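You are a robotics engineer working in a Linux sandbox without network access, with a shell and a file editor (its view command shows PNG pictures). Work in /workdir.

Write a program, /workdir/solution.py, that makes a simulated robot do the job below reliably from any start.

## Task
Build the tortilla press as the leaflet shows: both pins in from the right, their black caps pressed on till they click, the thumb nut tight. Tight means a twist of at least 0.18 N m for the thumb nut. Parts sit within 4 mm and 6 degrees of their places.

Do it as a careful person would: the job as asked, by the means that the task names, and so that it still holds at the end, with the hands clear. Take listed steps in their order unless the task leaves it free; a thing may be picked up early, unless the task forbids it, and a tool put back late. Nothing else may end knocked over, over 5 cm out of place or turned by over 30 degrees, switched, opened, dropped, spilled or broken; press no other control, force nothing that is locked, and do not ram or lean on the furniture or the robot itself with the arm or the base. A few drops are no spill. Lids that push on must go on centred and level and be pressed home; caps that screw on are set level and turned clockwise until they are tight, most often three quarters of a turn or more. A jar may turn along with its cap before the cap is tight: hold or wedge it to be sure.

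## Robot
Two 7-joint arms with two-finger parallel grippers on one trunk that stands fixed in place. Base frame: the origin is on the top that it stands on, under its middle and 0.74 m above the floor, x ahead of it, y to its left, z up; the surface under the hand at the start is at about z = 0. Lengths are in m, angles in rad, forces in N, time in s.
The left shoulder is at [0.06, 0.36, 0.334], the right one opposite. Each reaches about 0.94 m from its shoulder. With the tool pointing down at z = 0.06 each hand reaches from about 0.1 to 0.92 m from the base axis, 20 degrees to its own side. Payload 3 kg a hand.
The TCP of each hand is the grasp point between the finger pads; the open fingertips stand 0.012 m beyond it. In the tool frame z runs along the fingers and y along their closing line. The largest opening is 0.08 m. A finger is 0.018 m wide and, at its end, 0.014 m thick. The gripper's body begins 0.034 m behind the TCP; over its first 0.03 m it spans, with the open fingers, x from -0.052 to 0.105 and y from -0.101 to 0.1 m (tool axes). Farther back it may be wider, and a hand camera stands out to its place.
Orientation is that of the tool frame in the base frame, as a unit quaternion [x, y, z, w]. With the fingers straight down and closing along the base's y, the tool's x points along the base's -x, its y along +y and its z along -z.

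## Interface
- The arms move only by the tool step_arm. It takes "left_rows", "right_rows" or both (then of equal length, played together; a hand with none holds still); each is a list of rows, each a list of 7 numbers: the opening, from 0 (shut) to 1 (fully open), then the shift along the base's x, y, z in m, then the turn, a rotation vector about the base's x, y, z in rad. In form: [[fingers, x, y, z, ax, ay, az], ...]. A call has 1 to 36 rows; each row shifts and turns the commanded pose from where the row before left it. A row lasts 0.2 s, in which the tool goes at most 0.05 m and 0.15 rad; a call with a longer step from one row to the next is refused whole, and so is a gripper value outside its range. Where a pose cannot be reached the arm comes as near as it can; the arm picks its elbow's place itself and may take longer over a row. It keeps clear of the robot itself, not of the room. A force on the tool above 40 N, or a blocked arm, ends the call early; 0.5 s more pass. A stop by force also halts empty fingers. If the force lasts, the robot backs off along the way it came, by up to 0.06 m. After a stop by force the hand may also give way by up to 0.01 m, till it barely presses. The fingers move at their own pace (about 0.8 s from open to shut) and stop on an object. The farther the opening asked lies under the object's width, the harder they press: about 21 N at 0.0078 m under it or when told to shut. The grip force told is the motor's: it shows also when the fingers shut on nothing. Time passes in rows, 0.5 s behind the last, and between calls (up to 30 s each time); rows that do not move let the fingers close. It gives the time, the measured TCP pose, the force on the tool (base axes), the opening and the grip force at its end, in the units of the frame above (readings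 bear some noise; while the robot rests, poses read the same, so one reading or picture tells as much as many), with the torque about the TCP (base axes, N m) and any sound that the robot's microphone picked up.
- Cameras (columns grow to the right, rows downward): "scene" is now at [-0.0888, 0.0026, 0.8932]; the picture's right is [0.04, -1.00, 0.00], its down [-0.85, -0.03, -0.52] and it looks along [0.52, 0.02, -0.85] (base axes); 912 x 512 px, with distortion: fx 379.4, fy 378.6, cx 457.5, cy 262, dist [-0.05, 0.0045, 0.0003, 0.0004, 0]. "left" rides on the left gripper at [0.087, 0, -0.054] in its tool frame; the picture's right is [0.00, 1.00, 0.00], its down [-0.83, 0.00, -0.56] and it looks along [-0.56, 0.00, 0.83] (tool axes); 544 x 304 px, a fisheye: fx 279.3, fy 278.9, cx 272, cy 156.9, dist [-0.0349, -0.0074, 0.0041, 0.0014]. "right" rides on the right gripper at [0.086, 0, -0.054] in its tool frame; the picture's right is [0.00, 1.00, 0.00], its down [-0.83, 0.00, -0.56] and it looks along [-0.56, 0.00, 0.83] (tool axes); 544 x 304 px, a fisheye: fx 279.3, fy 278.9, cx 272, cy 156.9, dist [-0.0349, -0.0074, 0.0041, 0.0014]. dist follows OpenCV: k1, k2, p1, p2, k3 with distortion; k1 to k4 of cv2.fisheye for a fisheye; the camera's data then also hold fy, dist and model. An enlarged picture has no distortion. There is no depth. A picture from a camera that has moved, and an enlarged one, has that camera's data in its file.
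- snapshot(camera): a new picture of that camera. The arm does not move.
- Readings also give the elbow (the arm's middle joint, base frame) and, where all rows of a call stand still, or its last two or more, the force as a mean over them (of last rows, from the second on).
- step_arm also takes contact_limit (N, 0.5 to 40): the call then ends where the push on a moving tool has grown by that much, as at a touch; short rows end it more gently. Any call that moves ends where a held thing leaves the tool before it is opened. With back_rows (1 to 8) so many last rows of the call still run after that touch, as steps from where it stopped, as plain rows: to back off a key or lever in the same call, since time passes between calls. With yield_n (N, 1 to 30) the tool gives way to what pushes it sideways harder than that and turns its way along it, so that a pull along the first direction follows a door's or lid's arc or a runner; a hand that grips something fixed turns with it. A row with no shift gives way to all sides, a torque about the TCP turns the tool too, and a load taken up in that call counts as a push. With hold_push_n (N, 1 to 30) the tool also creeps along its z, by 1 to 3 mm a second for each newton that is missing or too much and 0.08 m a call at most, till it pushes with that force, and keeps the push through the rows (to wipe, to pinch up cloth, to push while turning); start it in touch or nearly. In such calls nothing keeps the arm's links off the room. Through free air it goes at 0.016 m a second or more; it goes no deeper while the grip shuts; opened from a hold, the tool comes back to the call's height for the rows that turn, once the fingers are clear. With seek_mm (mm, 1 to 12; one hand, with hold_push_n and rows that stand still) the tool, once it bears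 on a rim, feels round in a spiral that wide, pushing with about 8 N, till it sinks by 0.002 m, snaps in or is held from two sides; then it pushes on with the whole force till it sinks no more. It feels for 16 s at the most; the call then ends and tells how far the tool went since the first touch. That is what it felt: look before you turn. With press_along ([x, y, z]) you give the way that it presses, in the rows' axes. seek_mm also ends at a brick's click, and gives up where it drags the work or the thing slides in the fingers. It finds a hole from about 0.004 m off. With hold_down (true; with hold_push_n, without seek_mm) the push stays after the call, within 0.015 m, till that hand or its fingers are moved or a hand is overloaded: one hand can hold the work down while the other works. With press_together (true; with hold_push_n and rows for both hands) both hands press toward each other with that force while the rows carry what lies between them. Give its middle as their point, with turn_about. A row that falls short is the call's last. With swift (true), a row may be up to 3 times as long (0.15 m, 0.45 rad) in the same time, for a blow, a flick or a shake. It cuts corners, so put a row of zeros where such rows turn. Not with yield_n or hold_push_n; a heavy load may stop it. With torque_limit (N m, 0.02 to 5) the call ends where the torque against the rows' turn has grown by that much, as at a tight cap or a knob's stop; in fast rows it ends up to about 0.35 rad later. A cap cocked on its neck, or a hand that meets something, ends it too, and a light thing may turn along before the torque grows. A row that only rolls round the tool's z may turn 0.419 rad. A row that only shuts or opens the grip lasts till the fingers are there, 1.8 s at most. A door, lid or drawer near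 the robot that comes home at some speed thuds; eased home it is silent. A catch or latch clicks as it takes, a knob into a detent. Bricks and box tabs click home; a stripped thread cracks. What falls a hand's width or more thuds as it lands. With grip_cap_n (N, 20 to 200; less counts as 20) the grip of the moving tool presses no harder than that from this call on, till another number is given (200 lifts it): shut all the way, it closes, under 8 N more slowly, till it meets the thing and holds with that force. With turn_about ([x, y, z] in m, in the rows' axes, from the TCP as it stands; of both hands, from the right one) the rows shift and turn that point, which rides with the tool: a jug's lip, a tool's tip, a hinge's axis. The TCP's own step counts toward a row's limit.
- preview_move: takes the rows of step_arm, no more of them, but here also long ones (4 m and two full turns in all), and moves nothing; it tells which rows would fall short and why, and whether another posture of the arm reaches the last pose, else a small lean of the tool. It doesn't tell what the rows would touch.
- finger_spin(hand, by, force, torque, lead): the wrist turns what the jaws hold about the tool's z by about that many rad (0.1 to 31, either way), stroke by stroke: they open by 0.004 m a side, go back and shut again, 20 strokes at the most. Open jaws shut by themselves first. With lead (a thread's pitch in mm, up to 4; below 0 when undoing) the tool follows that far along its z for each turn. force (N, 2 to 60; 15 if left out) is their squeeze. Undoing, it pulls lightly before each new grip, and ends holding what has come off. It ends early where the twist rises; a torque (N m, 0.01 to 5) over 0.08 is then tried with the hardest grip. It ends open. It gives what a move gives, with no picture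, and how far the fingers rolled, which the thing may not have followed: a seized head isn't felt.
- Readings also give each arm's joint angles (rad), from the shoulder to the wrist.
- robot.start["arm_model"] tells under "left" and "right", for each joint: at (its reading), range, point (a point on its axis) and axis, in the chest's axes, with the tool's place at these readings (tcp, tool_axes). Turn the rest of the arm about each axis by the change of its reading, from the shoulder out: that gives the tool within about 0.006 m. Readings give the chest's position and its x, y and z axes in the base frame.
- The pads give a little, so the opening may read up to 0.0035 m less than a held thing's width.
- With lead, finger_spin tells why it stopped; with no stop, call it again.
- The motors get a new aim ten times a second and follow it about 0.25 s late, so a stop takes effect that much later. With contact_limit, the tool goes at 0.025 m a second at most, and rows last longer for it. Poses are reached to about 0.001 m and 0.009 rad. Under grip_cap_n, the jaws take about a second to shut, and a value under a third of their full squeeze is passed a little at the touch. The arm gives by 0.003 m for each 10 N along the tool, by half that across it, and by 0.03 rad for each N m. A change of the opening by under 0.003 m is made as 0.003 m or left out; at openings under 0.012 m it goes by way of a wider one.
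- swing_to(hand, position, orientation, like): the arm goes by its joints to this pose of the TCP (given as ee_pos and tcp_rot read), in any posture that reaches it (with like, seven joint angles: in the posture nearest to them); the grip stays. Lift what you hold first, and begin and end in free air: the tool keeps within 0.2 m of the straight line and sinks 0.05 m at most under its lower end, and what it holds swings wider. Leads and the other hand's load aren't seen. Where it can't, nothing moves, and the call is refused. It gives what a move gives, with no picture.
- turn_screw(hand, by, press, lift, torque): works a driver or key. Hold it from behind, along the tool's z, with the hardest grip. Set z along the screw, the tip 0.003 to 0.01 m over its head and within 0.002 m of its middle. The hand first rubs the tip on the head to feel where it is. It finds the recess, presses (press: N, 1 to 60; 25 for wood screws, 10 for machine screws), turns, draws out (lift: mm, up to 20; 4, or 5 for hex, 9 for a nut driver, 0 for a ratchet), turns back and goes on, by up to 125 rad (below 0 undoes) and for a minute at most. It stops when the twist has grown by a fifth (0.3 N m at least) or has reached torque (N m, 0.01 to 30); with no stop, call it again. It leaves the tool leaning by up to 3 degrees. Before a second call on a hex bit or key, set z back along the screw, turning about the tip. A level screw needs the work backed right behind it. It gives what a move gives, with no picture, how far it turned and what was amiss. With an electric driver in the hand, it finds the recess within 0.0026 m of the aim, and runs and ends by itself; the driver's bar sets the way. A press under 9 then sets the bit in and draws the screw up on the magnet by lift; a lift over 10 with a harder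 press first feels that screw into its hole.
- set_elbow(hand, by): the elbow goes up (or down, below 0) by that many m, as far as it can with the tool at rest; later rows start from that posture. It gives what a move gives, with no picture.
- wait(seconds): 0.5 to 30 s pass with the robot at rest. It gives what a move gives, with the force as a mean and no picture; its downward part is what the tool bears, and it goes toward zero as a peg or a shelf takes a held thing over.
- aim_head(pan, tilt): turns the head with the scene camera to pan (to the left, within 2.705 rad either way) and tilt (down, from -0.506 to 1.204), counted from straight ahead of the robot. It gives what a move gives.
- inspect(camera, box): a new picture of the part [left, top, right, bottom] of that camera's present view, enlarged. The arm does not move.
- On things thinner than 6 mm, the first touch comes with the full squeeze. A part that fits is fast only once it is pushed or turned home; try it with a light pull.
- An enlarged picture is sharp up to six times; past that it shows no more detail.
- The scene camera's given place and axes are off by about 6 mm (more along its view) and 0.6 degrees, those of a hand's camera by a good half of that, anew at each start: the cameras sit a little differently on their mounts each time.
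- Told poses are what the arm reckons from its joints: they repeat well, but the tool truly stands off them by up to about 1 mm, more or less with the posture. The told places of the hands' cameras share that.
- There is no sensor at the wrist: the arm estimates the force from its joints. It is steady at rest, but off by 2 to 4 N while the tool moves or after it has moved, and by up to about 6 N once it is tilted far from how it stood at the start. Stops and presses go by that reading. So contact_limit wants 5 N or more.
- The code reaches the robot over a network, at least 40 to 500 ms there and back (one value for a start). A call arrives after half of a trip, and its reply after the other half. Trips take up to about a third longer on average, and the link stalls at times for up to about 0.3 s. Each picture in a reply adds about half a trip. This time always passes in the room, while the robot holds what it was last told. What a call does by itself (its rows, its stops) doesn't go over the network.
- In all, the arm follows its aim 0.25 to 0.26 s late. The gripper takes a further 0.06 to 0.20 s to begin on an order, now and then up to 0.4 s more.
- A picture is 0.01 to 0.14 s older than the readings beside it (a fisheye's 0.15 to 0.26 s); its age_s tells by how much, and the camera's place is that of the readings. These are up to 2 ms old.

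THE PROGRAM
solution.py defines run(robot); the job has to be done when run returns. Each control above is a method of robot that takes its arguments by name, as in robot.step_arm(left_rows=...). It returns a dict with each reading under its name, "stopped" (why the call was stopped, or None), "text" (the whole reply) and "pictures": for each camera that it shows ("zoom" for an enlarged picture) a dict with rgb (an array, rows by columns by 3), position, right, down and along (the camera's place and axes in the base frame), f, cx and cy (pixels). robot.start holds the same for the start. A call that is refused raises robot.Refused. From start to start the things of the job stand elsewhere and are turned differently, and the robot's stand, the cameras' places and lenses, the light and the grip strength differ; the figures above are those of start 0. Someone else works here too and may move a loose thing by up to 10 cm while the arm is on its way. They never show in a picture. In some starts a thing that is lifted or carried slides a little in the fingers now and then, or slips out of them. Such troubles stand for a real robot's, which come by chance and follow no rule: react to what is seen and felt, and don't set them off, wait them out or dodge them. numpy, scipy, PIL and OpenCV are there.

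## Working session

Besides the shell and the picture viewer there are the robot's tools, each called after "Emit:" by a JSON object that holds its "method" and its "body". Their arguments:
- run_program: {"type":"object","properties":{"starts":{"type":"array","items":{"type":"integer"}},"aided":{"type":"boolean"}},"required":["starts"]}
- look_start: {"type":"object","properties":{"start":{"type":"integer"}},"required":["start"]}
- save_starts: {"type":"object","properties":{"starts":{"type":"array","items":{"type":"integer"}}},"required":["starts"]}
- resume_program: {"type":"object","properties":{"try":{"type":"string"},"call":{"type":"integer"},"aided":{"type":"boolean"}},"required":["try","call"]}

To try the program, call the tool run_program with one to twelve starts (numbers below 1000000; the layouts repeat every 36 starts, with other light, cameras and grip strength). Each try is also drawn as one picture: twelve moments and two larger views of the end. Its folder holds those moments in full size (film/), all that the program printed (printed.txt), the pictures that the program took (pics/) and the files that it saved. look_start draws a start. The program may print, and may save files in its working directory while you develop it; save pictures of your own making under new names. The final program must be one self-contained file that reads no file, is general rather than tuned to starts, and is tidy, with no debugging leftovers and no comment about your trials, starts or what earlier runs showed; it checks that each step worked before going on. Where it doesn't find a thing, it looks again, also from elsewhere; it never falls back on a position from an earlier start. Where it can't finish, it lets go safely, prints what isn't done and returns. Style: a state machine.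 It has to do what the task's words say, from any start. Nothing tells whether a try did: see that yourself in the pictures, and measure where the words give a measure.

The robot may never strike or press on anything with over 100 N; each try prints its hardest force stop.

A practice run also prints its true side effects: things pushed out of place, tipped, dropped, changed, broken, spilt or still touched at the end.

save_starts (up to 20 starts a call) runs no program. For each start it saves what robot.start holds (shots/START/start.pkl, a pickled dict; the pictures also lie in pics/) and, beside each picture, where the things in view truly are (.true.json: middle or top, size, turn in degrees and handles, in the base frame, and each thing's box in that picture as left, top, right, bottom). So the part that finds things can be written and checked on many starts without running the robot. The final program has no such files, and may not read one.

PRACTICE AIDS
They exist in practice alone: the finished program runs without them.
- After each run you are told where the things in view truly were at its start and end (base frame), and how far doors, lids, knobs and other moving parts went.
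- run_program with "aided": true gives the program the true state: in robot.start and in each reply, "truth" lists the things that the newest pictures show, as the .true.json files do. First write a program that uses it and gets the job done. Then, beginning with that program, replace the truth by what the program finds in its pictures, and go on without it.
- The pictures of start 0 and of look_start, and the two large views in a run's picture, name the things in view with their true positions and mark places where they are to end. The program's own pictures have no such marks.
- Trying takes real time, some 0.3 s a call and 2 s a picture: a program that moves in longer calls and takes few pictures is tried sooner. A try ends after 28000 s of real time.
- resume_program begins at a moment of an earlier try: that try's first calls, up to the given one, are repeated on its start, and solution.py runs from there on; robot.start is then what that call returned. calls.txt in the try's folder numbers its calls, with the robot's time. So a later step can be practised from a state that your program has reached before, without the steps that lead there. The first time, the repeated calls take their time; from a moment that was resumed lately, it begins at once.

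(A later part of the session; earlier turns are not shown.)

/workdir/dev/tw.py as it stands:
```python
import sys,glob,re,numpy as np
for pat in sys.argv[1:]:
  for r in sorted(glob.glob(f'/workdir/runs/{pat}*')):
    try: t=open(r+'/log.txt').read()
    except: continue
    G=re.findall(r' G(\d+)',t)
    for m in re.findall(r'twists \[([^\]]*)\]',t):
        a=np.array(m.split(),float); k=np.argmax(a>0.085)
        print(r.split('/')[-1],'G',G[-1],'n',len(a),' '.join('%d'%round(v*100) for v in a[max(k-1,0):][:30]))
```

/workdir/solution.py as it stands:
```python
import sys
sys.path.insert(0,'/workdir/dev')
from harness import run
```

```bash
cd /workdir && cat src/90_job.py
```

```text
# ---------------------------------------------------------------- the job

ENTRY_GAP = 4 * MM
BRACING_RUN = 18 * MM
SEATED = 3.5 * MM
TOUCH = 8
LIGHT_TOUCH = 5
SEATING_PUSH = 12
CAP_PUSH = 32
NUT_TWIST = 0.18
NUT_LEAD = 1.25 * MM
NUT_TRAVEL = 7.5 * MM
NUT_HOLD = 7.3 * MM
NUT_OPENING = 44 * MM
SWEEP = 50 * DEG
PATIENCE = 120
PINS = LONG_PIN, SHORT_PIN
PARTS = [*PINS, TALL_POST, TALL_POST, PLATE, LEVER, BLOCK, GRIP, NUT, SHORT_POST, SHORT_POST, CAP, CAP, DOWEL, DOWEL]


class Job:
    """The state machine. Each state is a method that returns the next one.

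    `placed` tells that the present part has been let go in the press, `secured` that a cap has clicked or the
    nut is tight. `risked` is a tool pose that will be shunned if trying it leads to trouble."""

    def __init__(self, robot):
        self.cell = Cell(robot)
        self.world, self.arm = self.cell.world, self.cell.right
        self.built, self.effort, self.retries = {}, 0, 0
        self.part = self.plan = self.seen = self.bracing = self.beside = self.wrench = self.risked = None
        self.surveyed = self.direct = self.placed = self.secured = False

    def run(self):
        state = self.survey_table
        while state:
            state = self.advance(state)
        if len(self.built) < len(STEPS):
            print('Not done:', ', '.join(step.name for step in STEPS[len(self.built):]))

    def advance(self, state):
        self.effort += 1
        try:
            state = state()
        except Trouble as trouble:
            print('Trouble:', trouble)
            return self.recover if self.effort < 1.2 * PATIENCE else None
        return self.give_up if self.effort > PATIENCE and state in (self.choose, self.search, self.carry, self.verify) else state

    @property
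    def step(self):
        return STEPS[len(self.built)]

    def loose(self):
        """The parts that would serve for the present step."""
        return [thing for thing in self.world.all(self.step.kind) if thing not in self.built.values()]

    def seat(self, step):
        """The step's site with the part all the way in, following the part that it goes into."""
        base = self.world.base.pose
        site = Site(base @ step.seat, base[:3, :3] @ step.way, step.run + ENTRY_GAP)
        if step.anchor:
            meant = base @ STEPS_BY_NAME[step.anchor].seat
            mouth = site.mouth(step.kind)
            shift = apply(self.built[step.anchor].pose @ inverse(meant), mouth) - mouth
            site = site._replace(pose=shifted(site.pose, shift - site.way * (shift @ site.way)))
        return site

    def goal(self):
        """The site where the fingers are to let go of the present part."""
        site, short = self.seat(self.step), self.step.short
        return site._replace(pose=shifted(site.pose, -site.way * short), run=site.run - short)

    # -------- finding and taking a part

    def survey_table(self):
        self.effort += PATIENCE // 4
        hunt(self.cell, PARTS, survey(self.cell))
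        for thing in self.world.things:
            if thing.kind.holds:
                thing.pose = self.world.at_rest(thing, 3 * MM)
        self.surveyed, self.effort = True, 0
        return self.choose

    def choose(self):
        """Choose a part for the present step, and plan its way."""
        known, site, plans = self.part in self.loose(), self.goal(), []
        parts = [self.part] if known else sorted(self.loose(), key=lambda part: distance(part.pose, site.pose))
        self.plan_bracing()
        for part in parts:
            if all(plan.cost > EASY_COST for plan, _ in plans) and (plan := plan_move(self.cell, part, site, self.beside)):
                plans.append((plan, part))
        if not plans:
            self.part = parts[0] if parts else None
            return self.drag if known else self.search
        self.plan, self.part = min(plans, key=lambda pair: pair[0].cost)
        self.arm, self.seen, self.direct, self.retries = self.plan.arm, self.part.pose, self.plan.site is site, 0
        return self.approach

    def approach(self):
        """Come over the part and look at it from two heights."""
        arm, part, pick = self.arm, self.part, self.plan.pick
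        arm.other.park()
        arm.grip(pick.opening)
        self.risked = pick.tool
        arm.travel(pick.empty, backed(pick.tool, HOVER))
        stance, views = Estimate(), []
        for height in (HOVER, HOVER / 2):
            if views:
                arm.exits = [arm.aim]
                arm.go(backed(part.pose @ inverse(self.seen) @ pick.tool, height))
            views.append(arm.look(around(part.corners, 8 * MM), stance))
            if not resight(self.world, part, views):
                self.world.misses.append(part.position)
                raise Trouble(f'the {self.step.name} is not where it was')
            change = step_between(self.seen, part.pose)
            if np.linalg.norm(change[:3]) > 4 * MM or np.linalg.norm(change[3:]) > 7 * DEG:
                self.risked = None
                arm.withdraw()
                return self.choose
        return self.grasp

    def grasp(self):
        arm, part, plan = self.arm, self.part, self.plan
        change = part.pose @ inverse(self.seen)
        tool = change @ plan.pick.tool
        if distance(arm.aim, backed(tool, HOVER / 2)) > MM:
            arm.go(backed(tool, HOVER / 2))
        arm.move(tool, contact_limit=TOUCH, settle=3)
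        if distance(arm.pose, tool) > 2.5 * MM:
            raise Trouble(f'the hand did not get to the {self.step.name}')
        if plan.origin.askew:
            arm.grip(plan.grasp.width + 2 * MM)
        arm.grip(0)
        if not -4 * MM < arm.width - plan.grasp.width < 3 * MM:
            raise Trouble(f'the fingers did not get hold of the {self.step.name}')
        closing = arm.pose[:3, 1]
        part.pose = shifted(change @ plan.origin.pose, closing * (step_between(tool, arm.pose)[:3] @ closing))
        arm.hold(part)
        self.risked, arm.exits = None, [plan.origin.above @ arm.aim]
        if plan.origin.way[2] > -0.9:
            arm.exits.insert(0, plan.origin.entry @ arm.aim)
        arm.withdraw()
        return self.carry

    def drag(self):
        """Draw a part that the fingers cannot get round into the open."""
        plan = plan_drag(self.cell, self.part)
        if not plan:
            self.effort += PATIENCE // 6
            raise Trouble(f'there is no way to take the {self.step.name}')
        arm, visit, shift = plan
        self.arm, self.risked = arm, visit.tool
        arm.other.park()
        self.come_behind(arm, visit, 6 * MM * Z - shift)
        arm.move(shifted(arm.aim, -10 * MM * Z), 2 * MM, contact_limit=LIGHT_TOUCH)
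        arm.move(shifted(arm.aim, -1.6 * MM * Z))
        arm.move(shifted(arm.aim, shift), 4 * MM, contact_limit=2 * TOUCH)
        self.part.pose, self.risked = shifted(self.part.pose, shift), None
        arm.aim, arm.exits = arm.pose, [backed(arm.pose, HOVER)]
        arm.withdraw()
        return self.search

    # -------- putting it in

    def look_at_load(self, mouth=None):
        """Check how the part sits in the fingers; gives the hand's view, which also takes in the mouth."""
        arm, part = self.arm, self.part
        points = np.r_[part.corners, part.corners - 20 * MM * Z if mouth is None else around(mouth[None], 45 * MM)]
        view = arm.look(around(points, 5 * MM))
        if not sight_load(arm, view):
            raise Trouble(f'the {self.step.name} is not seen in the fingers')
        return view

    def place_as_held(self, site, beside=None):
        """How the hand can bring its load to the site, or None."""
        held = Grasp(inverse(self.arm.load.grasp), self.plan.grasp.width, 0, None)
        return Access(self.cell, self.part, site, [held], beside, 2 * MM).best(self.arm)

    def go_over(self, site, place):
        self.plan, self.risked = self.plan._replace(site=site, place=place), place.tool
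        self.arm.travel(place.loaded, site.above @ place.tool)
        self.risked = None

    def carry(self):
        self.look_at_load()
        if not (contact(self.arm)[:, 2] < 9 * MM).any():
            return self.lower
        self.plan_bracing()
        site, beside = (self.goal(), self.beside) if self.direct else (self.plan.site, None)
        place = self.place_as_held(site, beside)
        if not place:
            return self.set_aside
        self.go_over(site, place)
        return self.lay_down if not self.direct else self.brace if beside else self.line_up

    def set_aside(self):
        """Take the part to a lay-by, to be grasped anew."""
        self.arm.other.park()
        options = [(site, place) for site in lay_bys(self.world, self.part)
                   for place in [self.place_as_held(site)] if place]
        if not options:
            return self.lower
        self.go_over(*min(options, key=lambda option: option[1].cost))
        return self.lay_down

    def lower(self):
        """Put the part down on whatever is under it."""
        arm = self.arm
        arm.exits = [arm.aim]
        arm.move(shifted(arm.aim, -Z * self.part.corners[:, 2].min()), contact_limit=LIGHT_TOUCH)
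        arm.load = None
        arm.grip(arm.width + 8 * MM)
        arm.withdraw()
        return self.search

    def tool_for(self, site):
        """The pose of the tool in which its load is at the site."""
        return self.part.kind.matched(site.pose, self.part.pose) @ inverse(self.arm.load.grasp)

    def lay_down(self):
        arm, site = self.arm, self.plan.site
        sight_load(arm, arm.look(around(self.part.corners, 15 * MM)))
        tool, arm.exits = self.tool_for(site), [arm.aim]
        arm.go(site.above @ tool, settle=0)
        arm.move(shifted(tool, -Z * 0.5 * MM), contact_limit=TOUCH, settle=2)
        self.let_go()
        return self.choose

    def line_up(self):
        """Bring the part before its hole, measuring it against the press."""
        arm, step, views = self.arm, self.step, []
        arm.exits = [arm.aim]
        for _ in range(3):
            views = views[:1] + [self.look_at_load(self.goal().mouth(step.kind))]
            head = witness(self.cell)
            if register(self.world, views, head, arm if step.kind is LEVER else None) < PLAIN:
                return self.find_press
            if step.anchor and self.confirm_built(step.anchor, [*views, head]) < PLAIN and step.kind in (GRIP, NUT):
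                self.risked = self.plan.place.tool
                raise Trouble(f'the {step.anchor} is not seen in its place')
            views[-1].screen = Solids.join([views[-1].screen, self.part.solids])
            site = self.goal()
            tool = site.entry @ self.tool_for(site)
            change = distance(arm.aim, tool)
            if change > 0.3 * MM:
                arm.go(tool)
            if change < 1.5 * MM:
                break
        self.plan = self.plan._replace(site=site)
        return self.insert

    def still_to_go(self, site):
        return (site.pose[:3, 3] - self.part.position) @ site.way

    def insert(self):
        arm, site, kind = self.arm, self.plan.site, self.step.kind
        arm.exits.insert(0, arm.aim)
        self.cell.sounds = ''
        home = shifted(arm.aim, site.way * (self.still_to_go(site) + 0.5 * MM))
        if kind is PLATE:
            self.lead_plate()
        arm.move(home, 5 * MM, 2, contact_limit=CAP_PUSH / 2 if kind is CAP else TOUCH)
        if self.still_to_go(site) > SEATED and kind in (*PINS, CAP):
            arm.go(shifted(arm.aim, -site.way * ENTRY_GAP))
            if kind is CAP:
                self.back_pin()
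            arm.move(home, 5 * MM, 2, contact_limit=CAP_PUSH / 2 if kind is CAP else TOUCH)
        elif self.still_to_go(site) > SEATED and kind not in (PLATE, LEVER):
            arm.move(home, 2.5 * MM, 2, contact_limit=SEATING_PUSH)
            if self.still_to_go(site) > SEATED:
                arm.feel_in(site.way, SEATING_PUSH)
        if self.still_to_go(site) > SEATED or arm.empty:
            raise Trouble(f'the {self.step.name} does not go in')
        if kind is CAP:
            self.press_cap()
        elif kind is GRIP:
            self.centre_lever()
        self.placed = True
        self.let_go()
        return self.push_pin if kind in PINS else self.verify

    def lead_plate(self):
        """Ease the plate's tongue in between the short posts: one edge first, then the other beside it."""
        arm, underside = self.arm, self.part.pose @ placed(0, 0, -10)
        tool = inverse(underside) @ arm.aim
        for y, z, roll in ((2.5, 1, 0), (2.5, -4.5, 5), (-1.2, -4.5, 5), (-1.2, -11, 0)):
            if arm.move(underside @ placed(-2.5, y, z, turn(X * roll * DEG)) @ tool, 3 * MM, 1, contact_limit=TOUCH):
                raise Trouble('the plate catches on a post')

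    def centre_lever(self):
        """The lever and its posts have play: lead its end to its proper place by the part on its stud."""
        arm, lever = self.arm, self.built['lever']
        shift = ((self.world.base.pose @ self.step.seat)[:3, 3] - self.part.position) * (1, 1, 0)
        if np.linalg.norm(shift) > MM:
            arm.move(shifted(arm.aim, shift), 2 * MM, 2, contact_limit=TOUCH)
            lever.pose = self.world.base.pose @ STEPS_BY_NAME['lever'].seat

    def let_go(self):
        arm = self.arm
        arm.load, arm.exits = None, [backed(arm.aim, HOVER)]
        arm.grip(self.plan.place.opening)
        arm.withdraw()

    # -------- pins, caps and the nut

    def behind(self, arm, thing, run, pose):
        """How the arm can set its shut fingertips against the head of a pin at that pose, coming from `run` away."""
        visit = Access(self.cell, thing, Site(pose, -pose[:3, 2], run), presses_of(thing.kind)).best(arm)
        if not visit:
            raise Trouble(f'the {arm.name} hand cannot get behind the {thing.kind.name}')
        return visit

    def come_behind(self, arm, visit, back):
        """Shut the fingers and bring them to that shift from where they are to press."""
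        arm.grip(0)
        arm.travel(visit.loaded, shifted(visit.tool, back + RISE * Z))
        arm.exits = [arm.aim]
        arm.go(shifted(visit.tool, back))

    def push_pin(self):
        arm, pin, seat = self.arm, self.part, self.seat(self.step)
        run = self.still_to_go(seat) + 2 * ENTRY_GAP
        visit = self.behind(arm, pin, run, seat.pose)
        self.come_behind(arm, visit, -seat.way * run)
        arm.move(shifted(visit.tool, seat.way * 2 * MM), 5 * MM, 2, contact_limit=TOUCH)
        pin.pose = shifted(seat.pose, seat.way * min(step_between(visit.tool, arm.pose)[:3] @ seat.way, 0))
        arm.exits = [backed(shifted(arm.aim, -seat.way * 10 * MM), HOVER / 2)]
        arm.withdraw()
        return self.verify

    def plan_bracing(self):
        """While a cap is pressed on, the left hand is to back its pin."""
        self.beside = None
        if self.step.kind is CAP:
            seat = self.seat(STEPS_BY_NAME[self.step.anchor])
            self.bracing = self.behind(self.cell.left, self.built[self.step.anchor], BRACING_RUN, seat.pose)
            self.beside = self.cell.left.solids_at(self.bracing.empty, self.bracing.tool, 0)

    def brace(self):
        arm, way = self.cell.left, self.seat(self.step).way
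        self.come_behind(arm, self.bracing, way * BRACING_RUN)
        arm.exits.insert(0, arm.aim)
        self.back_pin()
        return self.line_up

    def back_pin(self):
        """Set the left fingertips against the head of the pin, pushing it home if it has come out."""
        arm = self.cell.left
        arm.move(self.bracing.tool, 5 * MM, 2, contact_limit=TOUCH)
        if distance(arm.pose, self.bracing.tool) > SEATED:
            raise Trouble(f'the {self.step.anchor} cannot be pushed home')

    def press_cap(self):
        """Squeeze cap and pin between the hands, little by little, until the cap snaps on."""
        cell, way, strokes = self.cell, self.plan.site.way, 0
        while 'snap' not in cell.sounds and -self.arm.force @ way < CAP_PUSH and strokes < 12:
            cell.squeeze(way * 2 * MM)
            strokes += 1
        self.secured = 'snap' in cell.sounds
        cell.squeeze(-way * (2 * strokes + 1) * MM)
        cell.left.withdraw()
        if not self.secured:
            raise Trouble(f'the {self.step.name} does not click')

    def reach_nut(self):
        """Come over the nut, upright and closing across the lever, with the most room to roll."""
        arm, seat = self.arm, self.world.base.pose @ self.step.seat
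        tools = np.array([shifted(seat @ twin @ spin(Y, np.pi), NUT_HOLD * Z) for twin in (np.eye(4), HALF_TURNS[2])])
        arm.grip(NUT_OPENING)
        postures, strains = arm.postures(backed(tools, HOVER), arm.obstacles())
        best = (np.abs(postures[:, 6] - arm.model.middle[6]) + 9 * np.isinf(strains)).argmin()
        arm.travel(postures[best], backed(tools[best], HOVER))
        self.wrench, arm.exits = tools[best], [arm.aim]
        return self.centre_nut if self.secured else self.screw_nut

    def stroke(self, height, start, end):
        """Take hold of the nut, roll it clockwise and let go; gives the twist that the fingers bore at the end."""
        arm, tool = self.arm, backed(self.wrench, height)
        arm.go(tool @ spin(Z, start), settle=0)
        arm.grip(0)
        if arm.width < NUT.holds[0].width - 3 * MM or arm.move(tool @ spin(Z, end), settle=2):
            raise Trouble('the thumb nut has left the fingers')
        twist = arm.twist
        arm.grip(NUT_OPENING)
        return twist - arm.twist

    def screw_nut(self):
        """Run the nut most of the way down in long strokes."""
        top = min(self.still_to_go(self.seat(self.step)), NUT_TRAVEL)
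        for height in np.arange(top, NUT_LEAD, -NUT_LEAD * SWEEP / np.pi):
            self.stroke(height, -SWEEP, SWEEP)
        self.part.pose = self.world.base.pose @ self.step.seat
        return self.tighten_nut

    def tighten_nut(self):
        """Go on in short strokes, by turns to either side, till the nut has borne the twist more than once.
        The strokes end at ever different angles to the nut's flats."""
        twists, resisted = np.zeros(0), 0
        while (twists > NUT_TWIST + 0.02).sum() < 3 and resisted < 14 and len(twists) < 80:
            end = SWEEP - len(twists) % 2 * 60 * DEG - len(twists) * 11 % 30 * DEG
            twists = np.r_[twists, self.stroke(0, end - (20 if resisted > 1 else 35) * DEG, end)]
            resisted = (twists > NUT_TWIST / 2).sum()
        print('twists', twists.round(2))
        self.secured = twists.max() > NUT_TWIST and resisted > 2
        if self.secured:
            return self.centre_nut
        self.effort += PATIENCE // 5
        if resisted < 5:
            return self.upend_nut
        raise Trouble('the thumb nut does not get tight')

    def upend_nut(self):
        """A nut that spins freely has not taken the thread: it is to go on the other way up."""
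        self.arm.withdraw()
        self.part.pose, self.placed = self.part.pose @ HALF_TURNS[0], False
        return self.choose

    def centre_nut(self):
        """The lever and its posts have play: set them right by closing on the nut, lengthwise and crosswise."""
        arm = self.arm
        roll = arm.model.solve(self.wrench, arm.posture)[0][0, 6] - arm.model.middle[6]
        for angle in -np.sign(roll) * np.pi / 2, 0:
            arm.go(self.wrench @ spin(Z, angle))
            arm.grip(0)
            arm.grip(NUT_OPENING)
        arm.withdraw()
        return self.verify

    # -------- checking

    def likely_poses(self, step, merit):
        """Where a part that was put into the press may sit: within the play that it has, or part of the way in."""
        seat = self.seat(step)
        shifts = [0 * X, -2 * seat.way, 2 * seat.way, -4 * seat.way, 3 * X, -3 * X, 3 * Y, -3 * Y]
        if step.name not in self.built:
            proud = [-seat.way * length for length in np.arange(6, seat.run / MM, 3)]
            shifts += sorted(proud, key=lambda shift: merit(shifted(seat.pose, shift * MM)))[-2:]
            depth = self.still_to_go(seat) / MM
            shifts.sort(key=lambda shift: abs(shift @ seat.way + depth) > max(depth / 2, 4.5))
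        swung = [seat.pose @ placed(x - 104, 0, 0, turn(Z * yaw * DEG)) @ placed(104, 0, 0)
                 for x in (0, 3, -3) for yaw in np.arange(-6, 6.1, 0.5) if step.kind is LEVER]
        return sorted(swung, key=merit)[:-4:-1] + [shifted(seat.pose, shift * MM) for shift in shifts]

    def confirm_built(self, name, views):
        """Fit a part that should be in its place; gives how well the views show it."""
        step, part = STEPS_BY_NAME[name], self.built.get(name, self.part)
        screen, seat, fits = self.world.solids(part), self.seat(step).pose, []
        for pose in self.likely_poses(step, lambda pose: promise(Thing(part.kind, pose), views, screen)):
            guess = Thing(part.kind, pose).believe(np.array([1, 1, 0.4]) * MM, np.array([0.4, 0.4, 1.5]) * DEG)
            guess.score = confirm(guess, views, screen, [3, 2, 1.5, 1, 0.7]) - 15 * min(distance(pose, seat), 5 * MM)
            fits.append(guess)
            if guess.score > SURE:
                break
        best = max(fits, key=lambda guess: guess.score)
        part.pose = best.pose if best.score > PLAIN else seat
        return best.score

    def in_place(self):
        step = self.step
        off, askew = step.kind.misfit(self.part.pose, self.seat(step).pose)
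        if step.kind is NUT:
            off = distance(self.part.pose, self.world.base.pose @ step.seat) * self.secured
        return off < SEATED and askew < 4 * DEG if step.kind is not PLATE else off + 0.04 * askew < 2.6 * MM

    def verify(self):
        """See where the part has come to sit; while that leaves a doubt, look from other sides."""
        arm, part, step, views, sightings = self.arm, self.part, self.step, [], []
        for _ in range(3):
            if views:
                arm.stand_to_see(part.position, 0.17 + part.kind.radius, None, 35 * DEG, [part], views)
            views.append(arm.look(around(part.corners, 35 * MM)))
            pair = [views[-1], witness(self.cell)]
            if register(self.world, pair[:1], pair[1]) < PLAIN:
                return self.find_press
            if step.anchor:
                self.confirm_built(step.anchor, pair)
            sightings.append((self.confirm_built(step.name, pair), part.pose))
            if sightings[-1][0] > PLAIN and self.in_place():
                return self.reach_nut if step.kind is NUT and not self.secured else self.tick_off
        score, part.pose = max(sightings, key=lambda sighting: sighting[0])
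        print(f'The {step.name} is not seen in its place')
        if self.secured and (step.kind is CAP or score < PLAIN):
            return self.tick_off
        if score > PLAIN and step.kind in (*PINS, NUT):
            return self.reach_nut if step.kind is NUT else self.push_pin
        self.placed = False
        return self.choose if score > PLAIN else self.search

    def tick_off(self):
        self.built[self.step.name] = self.part
        self.world.base.riders.append(self.part)
        self.placed = self.secured = False
        self.effort = 0
        return self.choose if len(self.built) < len(STEPS) else self.finish

    def finish(self):
        self.cell.park()

    # -------- when something has gone wrong

    def recover(self):
        """Get the hands into free air, and go on from what has become of the part."""
        arm, part = self.arm, self.part
        if arm.load and arm.empty:
            arm.load = self.risked = None
            part.pose = shifted(part.pose, Z * (self.world.level_under(part) - part.corners[:, 2].min()))
            self.placed = self.secured or distance(part.pose, self.goal().pose) < self.goal().run + RISE
        if self.risked is not None:
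            self.cell.shunned.append(self.risked)
        self.risked = None
        if not arm.load and arm.opening == 0 and not arm.empty:
            arm.grip(arm.width + 8 * MM)
        arm.other.withdraw()
        if arm.load and self.secured:
            self.placed = True
            self.let_go()
        arm.withdraw()
        if self.effort > PATIENCE:
            return self.give_up
        if arm.load:
            self.retries += 1
            return self.carry if self.retries % 3 else self.set_aside
        return self.verify if self.placed else self.search if self.surveyed else self.survey_table

    def search(self):
        """Look for the present part afresh."""
        others = [thing for thing in self.loose() if thing is not self.part]
        if self.part in self.loose():
            seek(self.cell, self.part)
        elif not others:
            hunt(self.cell, [self.step.kind], scene_views(self.cell))
        self.part = next((thing for thing in self.loose() if thing not in others), None)
        if not self.loose():
            self.effort += PATIENCE // 3
            raise Trouble(f'the {self.step.name} is not to be found')
        return self.choose

    def find_press(self):
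        print('The press is not where it was')
        for arm in (self.arm.other, self.arm):
            arm.withdraw()
        seek_press(self.cell)
        self.effort += PATIENCE // 12
        return self.carry if self.arm.load else self.verify

    def give_up(self):
        return self.set_aside if self.arm.load else self.finish


def run(robot):
    Job(robot).run()
```

```bash
cd /workdir && cat src/60_motion.py && cat build.py && cat cfg.py
```

```text
# ---------------------------------------------------------------- cameras and arms

FULL_OPENING = 0.08
ROW_DIGITS = 4
ROOMY = 30 * MM
PALE_WOOD = 0.16, -0.31, 4.72
SEEDS = np.array([(0, 0.2, 0, 2, 0, 1, 0)] * 2 + [(-0.64 * side, 0.2, 0.8 * side, 2, 0, 1, 0) for side in (1, -1)]
                 + [(0, 0.3, 0, 2.8, 2.6 * side, 0.1, 0) for side in (1, -1)])
Load = namedtuple('Load', 'thing grasp down')


class Trouble(Exception):
    """A step did not work out as meant."""


class Refusal(Trouble):
    """The robot would not make a move."""


class Camera:
    """One of the robot's cameras, with the estimate of how it truly sits."""

    def __init__(self, name, picture, carrier, shift, rotation):
        self.name, self.fisheye = name, picture.get('model') == 'fisheye'
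        self.lens = np.array([[picture['f'], 0, picture['cx']], [0, picture['fy'], picture['cy']], [0, 0, 1]])
        self.dist, self.size = np.array(picture['dist']), np.array(picture['rgb'].shape[1::-1])
        self.seat = inverse(carrier) @ told_pose(picture)
        self.mount = Estimate(shift=(shift, shift, 2 * shift), rotation=rotation)
        self.white = np.array(PALE_WOOD, np.float32)

    def pose(self, carrier):
        return carrier @ self.seat @ self.mount.pose

    def pixels(self, carrier, points):
        local = apply(inverse(self.pose(carrier)), points)
        local[:, 2] = np.maximum(local[:, 2], 0.3 * np.linalg.norm(local, axis=1))
        project = cv2.fisheye.projectPoints if self.fisheye else cv2.projectPoints
        return project(local[:, None], np.zeros(3), np.zeros(3), self.lens, self.dist)[0][:, 0]

    def sees(self, carrier, point, screen):
        pixel = self.pixels(carrier, point[None])[0]
        inside = (np.abs(pixel - self.size / 2) < self.size / 2 - 8).all()
        return inside and not screen.hide(point[None], self.pose(carrier)[:3, 3])[0]

    def box(self, carrier, points):
        """The part of the picture that holds the points, or that is nearest to them."""
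        pixels = np.clip(self.pixels(carrier, points), 0, self.size)
        half = np.maximum(np.ptp(pixels, axis=0) / 2, self.size / 14)
        middle = np.clip((pixels.min(0) + pixels.max(0)) / 2, half, self.size - half)
        return np.r_[middle - half, middle + half].tolist()


class Arm:
    """One arm: its readings, its motions and the planning of free paths."""

    def __init__(self, cell, name):
        self.cell, self.name = cell, name
        start = cell.readings
        chest = frame(start['chest position'], Rotation.from_matrix(np.array(start['chest axes']).T).as_matrix())
        self.model = Kinematics(start['arm_model'][name], chest)
        self.side = np.sign(self.model.points[0, 1])
        self.camera = Camera(name, start['pictures'][name], self.pose, 2.5 * MM, 0.35 * DEG)
        self.aim, self.opening, self.load, self.exits = self.pose, FULL_OPENING, None, []
        self.berth = frame((0.42, 0.36 * self.side, 0.42), turn(np.pi * Y))
        self.berth_posture = self.postures(self.berth[None], ENVELOPE)[0][0]
        self.parked = self.solids_at(self.berth_posture, self.berth, FULL_OPENING)

    def reading(self, key):
        return np.array(self.cell.readings[f'{self.name}_{key}'])

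    @property
    def pose(self):
        return frame(self.reading('ee_pos'), Rotation.from_quat(self.reading('tcp_rot')).as_matrix())

    @property
    def posture(self):
        return self.reading('joint angles')

    @property
    def width(self):
        return float(self.reading('gripper_width'))

    @property
    def empty(self):
        """Whether the fingers have shut on nothing."""
        return self.width < 2.5 * MM

    @property
    def force(self):
        return self.reading('ft_force')

    @property
    def twist(self):
        return self.reading('wrist_torque')[2]

    @property
    def other(self):
        return next(arm for arm in self.cell.arms if arm is not self)

    @property
    def solids(self):
        return self.solids_at(self.posture, self.pose, self.width)

    def solids_at(self, posture, pose, width):
        balls = self.model.balls(posture)[0]
        links = Solids([frame(b) for b in balls], np.repeat(self.model.radii, 3), np.ones(len(balls)))
        return Solids.join([links, self.model.column, hand_solids(width).moved(pose)])

    # -------- moving

    def command(self, control, **arguments):
        """Call one of the robot's controls; tells why it stopped early, if it did."""
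        try:
            self.cell.readings = reply = getattr(self.cell.robot, control)(**arguments)
        except self.cell.robot.Refused as refusal:
            raise Refusal(f'{control} was refused: {refusal}') from None
        self.cell.sounds += str(reply.get('heard', ''))
        for arm in self.cell.arms:
            if arm.load:
                arm.load.thing.pose = arm.pose @ arm.load.grasp
        if reply['stopped']:
            self.other.aim = self.other.pose
        return reply['stopped']

    def move(self, goal, pace=30 * MM, settle=0, **options):
        """Go straight to the goal, by at most `pace` a row; tells why it stopped early, if it did."""
        start, step = self.aim, step_between(self.aim, goal)
        count = int(np.ceil(max(np.linalg.norm(step[:3]) / pace, np.linalg.norm(step[3:]) / 0.12, 1)))
        track = np.round(np.linspace(0, step, count + 1), ROW_DIGITS)
        steps = [*np.diff(track, axis=0), *np.zeros((settle, 6))]
        for first in range(0, len(steps), 36):
            stopped = self.command('step_arm', **self.rows(steps[first:first + 36]), **options)
            if stopped:
                way = unit(step[:3])
                on_line = frame(start[:3, 3] + way * (step_between(start, self.pose)[:3] @ way), self.pose[:3, :3])
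                self.aim = on_line if "on the row's line" in self.cell.readings['text'] else self.pose
                return stopped
        self.aim = nudged(start, track[-1])
        return None

    def rows(self, steps):
        return {f'{self.name}_rows': [[self.opening / FULL_OPENING, *map(float, step)] for step in steps]}

    def feel_in(self, way, push):
        """Feel round for the hole that the load has missed, and push it in."""
        self.command('step_arm', **self.rows(np.zeros((2, 6))), press_along=way.tolist(), hold_push_n=push, seek_mm=4)
        self.aim = self.pose

    def go(self, goal, pace=30 * MM, settle=4):
        """Go straight to the goal through what should be free air."""
        stopped = self.move(goal, pace, settle)
        if stopped or distance(self.pose, goal) > 5 * MM:
            self.aim = self.pose
            raise Trouble(f'the {self.name} hand fell short: {stopped}')

    def withdraw(self):
        """Go back to free air by the way that was noted on going in."""
        while self.exits:
            self.go(self.exits.pop(0), pace=15 * MM, settle=0 if self.exits else 2)

    def grip(self, opening):
        self.opening = float(np.clip(opening, 0, FULL_OPENING))
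        return self.move(self.aim)

    def swing(self, posture, pose):
        stopped = self.command('swing_to', hand=self.name, position=pose[:3, 3].tolist(), like=posture.tolist(),
                               orientation=Rotation.from_matrix(pose[:3, :3]).as_quat().tolist())
        self.aim = self.pose if stopped else pose
        if stopped:
            raise Trouble(f'the {self.name} arm was stopped on its way: {stopped}')

    def travel(self, posture, pose):
        """Take the tool to a pose in a given posture, round whatever is in the way.
        A swing that is refused is cut in two; if a short one is, that posture is shunned."""
        refused, stops = [], self.route(posture, [])
        while stops:
            try:
                self.swing(stops[0], self.model.poses(stops[0])[0] if stops[1:] else pose)
                stops.pop(0)
            except Refusal:
                if np.abs(self.posture - stops[0]).max() > 0.25:
                    stops.insert(0, (self.posture + stops[0]) / 2)
                elif stops[1:] and len(refused) < 6:
                    refused.append(stops[0])
                    stops = self.route(posture, refused)
                else:
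                    raise
        self.command('wait', seconds=0.8)

    def hold(self, thing):
        """Note how the thing sits in the fingers, and which way gravity pulls it there."""
        self.load = Load(thing, inverse(self.pose) @ thing.pose, -self.pose[2, :3])

    # -------- planning

    def obstacles(self, *ignored):
        held = [self.load.thing] if self.load else []
        return Solids.join([self.cell.world.obstacles(*ignored, *held), self.other.solids])

    def link_gaps(self, postures, solids):
        balls = self.model.balls(postures)
        distances = solids.distances(balls.reshape(-1, 3)).min(0).reshape(balls.shape[:2])
        return (distances - self.model.radii).min(1)

    def hand_gaps(self, poses, solids, width, reach=ROOMY):
        """The room left round the hand's body, and round its fingers."""
        solids = Solids.join([solids, self.cell.keep_out])
        fingers = [FINGER.cloud.gaps(poses @ finger, solids, reach) for finger in finger_poses(width)]
        return HAND.cloud.gaps(poses, solids, reach), np.minimum(*fingers)

    def gaps(self, postures, solids):
        """The room left round the whole arm and its load."""
        poses = self.model.poses(postures)
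        gaps = [self.link_gaps(postures, solids), *self.hand_gaps(poses, solids, self.width)]
        if self.load:
            gaps.append(self.load.thing.shape.cloud.gaps(poses @ self.load.grasp, solids, ROOMY))
        return np.min(gaps, 0)

    def strain(self, postures, solids):
        """How awkward postures are; infinite where a link comes too near to something."""
        model = self.model
        slack = np.minimum(postures - model.low, model.high - postures)
        cramped = (np.maximum(0.4 - slack, 0) ** 2).sum(1) * 10
        stretched = np.maximum(0.9 - postures[:, 3], 0) * 3
        gaps = self.link_gaps(postures, solids)
        costs = cramped + stretched + 0.2 * postures[:, 2] ** 2 + np.maximum(1 - gaps / (1.5 * ROOMY), 0) * 2
        return np.where(gaps > 12 * MM, costs + 0.05 * np.abs(postures - self.posture).sum(1), np.inf)

    def postures(self, poses, solids):
        """The least awkward posture for each pose, and its strain."""
        model = self.model
        reach = poses[:, :3, 3] - 0.2 * poses[:, :3, 2] - model.points[0]
        heading = np.arctan2(reach[:, 1], reach[:, 0])
        count = len(SEEDS) - 2 * (np.linalg.norm(reach[:, :2], axis=1).min() > 0.36)
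        seeds = np.tile(SEEDS[:count], (len(poses), 1, 1))
        seeds[..., 0] += heading[:, None] * model.axes[0, 2]
        seeds, goals = seeds.reshape(-1, 7), np.repeat(poses, count, 0)
        seeds[:, 6] = model.middle[6]
        tools = model.poses(seeds)
        twist = Rotation.from_matrix(tools[:, :3, :3].transpose(0, 2, 1) @ goals[:, :3, :3]).as_quat(canonical=True)
        roll = 2 * np.arctan2(twist[:, 2], twist[:, 3])
        roll[1::count] -= 2 * np.pi * np.sign(roll[1::count])
        seeds[:, 6] += np.clip(roll, -2.6, 2.6) * np.sign(model.axes[6] @ model.tool[:3, 2])
        postures, reached = model.solve(goals, seeds, 20)
        costs = np.where(reached, self.strain(postures, solids), np.inf).reshape(-1, count)
        return postures.reshape(-1, count, 7)[np.arange(len(poses)), costs.argmin(1)], costs.min(1)

    def route(self, goal, refused):
        """The postures to swing through on the way to the goal posture, keeping off the refused ones."""
        solids = self.obstacles()
        ends = np.array([self.posture, goal])

        def passable(pair, gaps):
            track = np.linspace(*pair, 40)
            return (all(np.abs(track - posture).max(1).min() > 0.9 * min(np.abs(ends - posture).max(1).min(), 0.3)
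                        for posture in refused) and self.can_swing(*pair, solids, *gaps))

        if passable(ends, self.gaps(ends, solids)):
            return [goal]
        random = self.cell.random
        blend = np.repeat([0, 0.3, 0.5, 0.7, 1], 4)[:, None]
        seeds = ends[0] * (1 - blend) + ends[1] * blend
        poses = self.model.poses(seeds)
        poses[:, 2, 3] += np.tile([0.05, 0.11, 0.2, 0.32], 5)
        nodes = np.concatenate([ends, self.model.solve(poses, seeds)[0]])
        blocked = set()
        for spread in (0.15, 0.3, 0.5, 0.7):
            gaps = self.gaps(nodes, solids)
            lengths = 0.7 + np.abs(nodes[:, None] - nodes[None]).max(2)
            usable = (gaps > 10 * MM) | (np.arange(len(nodes)) < 2)
            lengths[~usable] = lengths[:, ~usable] = np.inf
            for i, j in blocked:
                lengths[i, j] = lengths[j, i] = np.inf
            free = set()
            for _ in range(60):
                before = dijkstra(lengths, indices=1, return_predecessors=True)[1]
                if before[0] < 0:
                    break
                path = [0]
                while path[-1] != 1:
                    path.append(before[path[-1]])
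                for i, j in zip(path, path[1:]):
                    if (i, j) not in free and not passable(nodes[[i, j]], gaps[[i, j]]):
                        blocked.add((i, j))
                        lengths[i, j] = lengths[j, i] = np.inf
                        break
                    free.add((i, j))
                else:
                    return list(nodes[path[1:]])
            more = nodes[random.integers(len(nodes), size=40)] + random.normal(0, spread, (40, 7))
            nodes = np.concatenate([nodes, np.clip(more, self.model.low + 0.2, self.model.high - 0.2)])
        raise Trouble(f'no free way for the {self.name} arm')

    def can_swing(self, start, end, solids, start_gap, end_gap):
        blend = np.linspace(0, 1, 3 + int(np.abs(end - start).max() / 0.025))[:, None]
        postures = start + blend * (end - start)
        track = self.model.poses(postures)[:, :3, 3]
        straight = track[0] + blend * (track[-1] - track[0])
        if np.linalg.norm(track - straight, axis=1).max() > 0.15 or track[:, 2].min() < straight[:, 2].min() - 0.03:
            return False
        needed = np.full(len(blend), 18 * MM)
        for posture, gap in ((start, start_gap), (end, end_gap)):
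            needed = np.minimum(needed, min(gap, 0.8 * gap) - 1.5 * MM + 0.04 * np.abs(postures - posture).max(1))
        return all((self.gaps(postures[k::4], solids) >= needed[k::4]).all() for k in (2, 0, 1, 3) if k < len(blend))

    # -------- looking

    def stand_to_see(self, point, range_, heading=None, slant=25 * DEG, ignored=(), earlier=()):
        """Put the camera at that range from the point, looking at it along the heading (seen from above),
        at the slant from upright and from another side than the earlier views, as nearly as the room allows;
        tells whether there was a way."""
        yaws, slants = (g.ravel() for g in np.meshgrid(np.arange(0, 360, 22.5) * DEG, np.array([5, 20, 35, 50]) * DEG))
        sight = turn(-28 * DEG * Y) @ Z
        poses = np.array([frame(point, turn(Z * yaw) @ turn(Y * (np.pi + 28 * DEG - s)))
                          @ frame(-range_ * sight - self.camera.seat[:3, 3]) for yaw, s in zip(yaws, slants)])
        eyes = self.camera.pose(poses)[:, :3, 3]
        solids = self.obstacles()
        postures, costs = self.postures(poses, solids)
        costs += 3 * np.abs(slants - slant)
        if heading is not None:
            costs += 4 * (1 - np.cos(yaws - heading))
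        for view in earlier:
            costs += 3 * np.exp(-(angle_between(eyes - point, view.eye - point) / (30 * DEG)) ** 2)
        screen = self.obstacles(*ignored)
        target = point + 12 * MM * np.array([X, -X, Y, -Y, Z]) + 5 * MM * Z
        costs += [3 * screen.hide(target, eye).mean() for eye in eyes]
        costs[self.gaps(postures, solids) < 20 * MM] = np.inf
        for best in np.argsort(costs)[:4]:
            if np.isfinite(costs[best]):
                try:
                    self.travel(postures[best], poses[best])
                    return True
                except Trouble as trouble:
                    print('Another viewpoint is tried:', trouble)
        return False

    def park(self):
        if np.abs(step_between(self.pose, self.berth)).max() > 0.02:
            self.travel(self.berth_posture, self.berth)

    def look(self, points, stance=None):
        return self.cell.look(self.camera, self.pose, points, stance)


class Cell:
    """The robot, its cameras and what it knows of the table."""

    def __init__(self, robot):
        self.robot, self.readings, self.sounds = robot, robot.start, ''
        self.world, self.random, self.shunned, self.searched = World(), np.random.default_rng(0), [], []
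        self.head = Camera('scene', robot.start['pictures']['scene'], np.eye(4), 5 * MM, 0.6 * DEG)
        self.arms = self.left, self.right = Arm(self, 'left'), Arm(self, 'right')
        self.keep_out = Solids.join([arm.model.keep_out for arm in self.arms])
        self.head_stance = Estimate(shift=LOCKED, rotation=LOCKED)

    def arms_for(self, point):
        """Both arms, the one on the point's side first."""
        return sorted(self.arms, key=lambda arm: -arm.side * point[1])

    def park(self):
        for arm in sorted(self.arms, key=lambda arm: -arm.pose[2, 3]):
            arm.park()

    def squeeze(self, shift):
        """Shift the right hand by that much, and the left one against it."""
        rows = {}
        for arm, share in ((self.left, -shift), (self.right, shift)):
            rows.update(arm.rows([np.r_[share, 0, 0, 0], np.zeros(6), np.zeros(6)]))
            arm.aim = shifted(arm.aim, share)
        return self.right.command('step_arm', **rows)

    def look(self, camera, carrier, points, stance=None):
        """An enlarged picture that holds the points."""
        picture = self.robot.inspect(camera=camera.name, box=camera.box(carrier, points))['pictures']['zoom']
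        view = View(picture, camera, carrier, stance or Estimate())
        robot = Solids.join([arm.solids for arm in self.arms]).grown(8 * MM * (camera is self.head))
        view.screen = robot.pick(robot.distances(view.eye[None])[:, 0] > 12 * MM)
        return view
import glob,sys
src=''.join(open(f).read() for f in sorted(glob.glob('/workdir/src/*.py')))
open('/workdir/dev/sol.py','w').write(src)
if len(sys.argv)>1:
    extra='' if sys.argv[1]=='-' else '\n\n'+open(sys.argv[1]).read()
    open('/workdir/solution.py','w').write(src+extra)
import sys,json,subprocess
subprocess.run(['python3','/workdir/build.py'])
c={}
for a in sys.argv[1:]:
    k,v=a.split('=',1); c[k]=v.split(',') if k=='stop' else v
if 'ck' in c:
    import glob; r,n=c['ck'].split('/')[:2]; f=sorted(glob.glob(f'/workdir/runs/{r}*/ck/{int(n):04}_{c.pop("at","")}*'),key=lambda f:__import__('os').path.getmtime(f)); c['ck']=f[0]; print(f)
json.dump(c,open('/workdir/dev/cfg.json','w'))
open('/workdir/solution.py','w').write("import sys\nsys.path.insert(0,'/workdir/dev')\nfrom harness import run\n")
```

```bash
cd /workdir && python3 dev/tw.py 04
```

```text
040_start41 G 31 n 80 0 0 1 -1 0 0 0 1 0 0 1 1 0 -1 1 1 0 1 0 0 -1 -1 0 -2 0 1 0 0 7 1
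040_start41 G 31 n 17 8 15 1 30 -7 21 30
041_start15 G 44 n 15 2 44 15 43 20 24
041_start16 G 45 n 25 -1 24 59 6 37
041_start17 G 40 n 23 -3 12 32 0 26 46
041_start18 G 22 n 45 2 34 3 11 24 11 19 -1 11 14 4 16 24
041_start19 G 29 n 24 -1 15 16 28 7 18 24 7 16 -8 11 33
041_start2 G 31 n 14 -2 27 0 1 -2 1 3 16 21 3 26
041_start20 G 21 n 35 -2 17 0 14 17 4 9 18 7 13 -4 14 19 -1 14 21 5 15 6 6 18 -5 12 25 7 17
042_start23 G 26 n 16 3 31 3 17 29 10 30
042_start24 G 26 n 26 8 23 6 12 23 6 16 29
042_start25 G 32 n 15 1 31 6 26 -7 21
042_start26 G 28 n 17 0 25 3 15 39 1 19 32
042_start28 G 39 n 16 -2 35 12 37 2 16 41
042_start29 G 26 n 19 2 14 -4 24 18 4 14 21 -3 20
042_start31 G 37 n 26 -2 10 14 40 10 18 36 1 26
042_start32 G 22 n 35 -7 9 -2 10 17 4 15 8 7 14 1 10 17 -1 11 10 5 19 6 7 17 0 16 17 19
```

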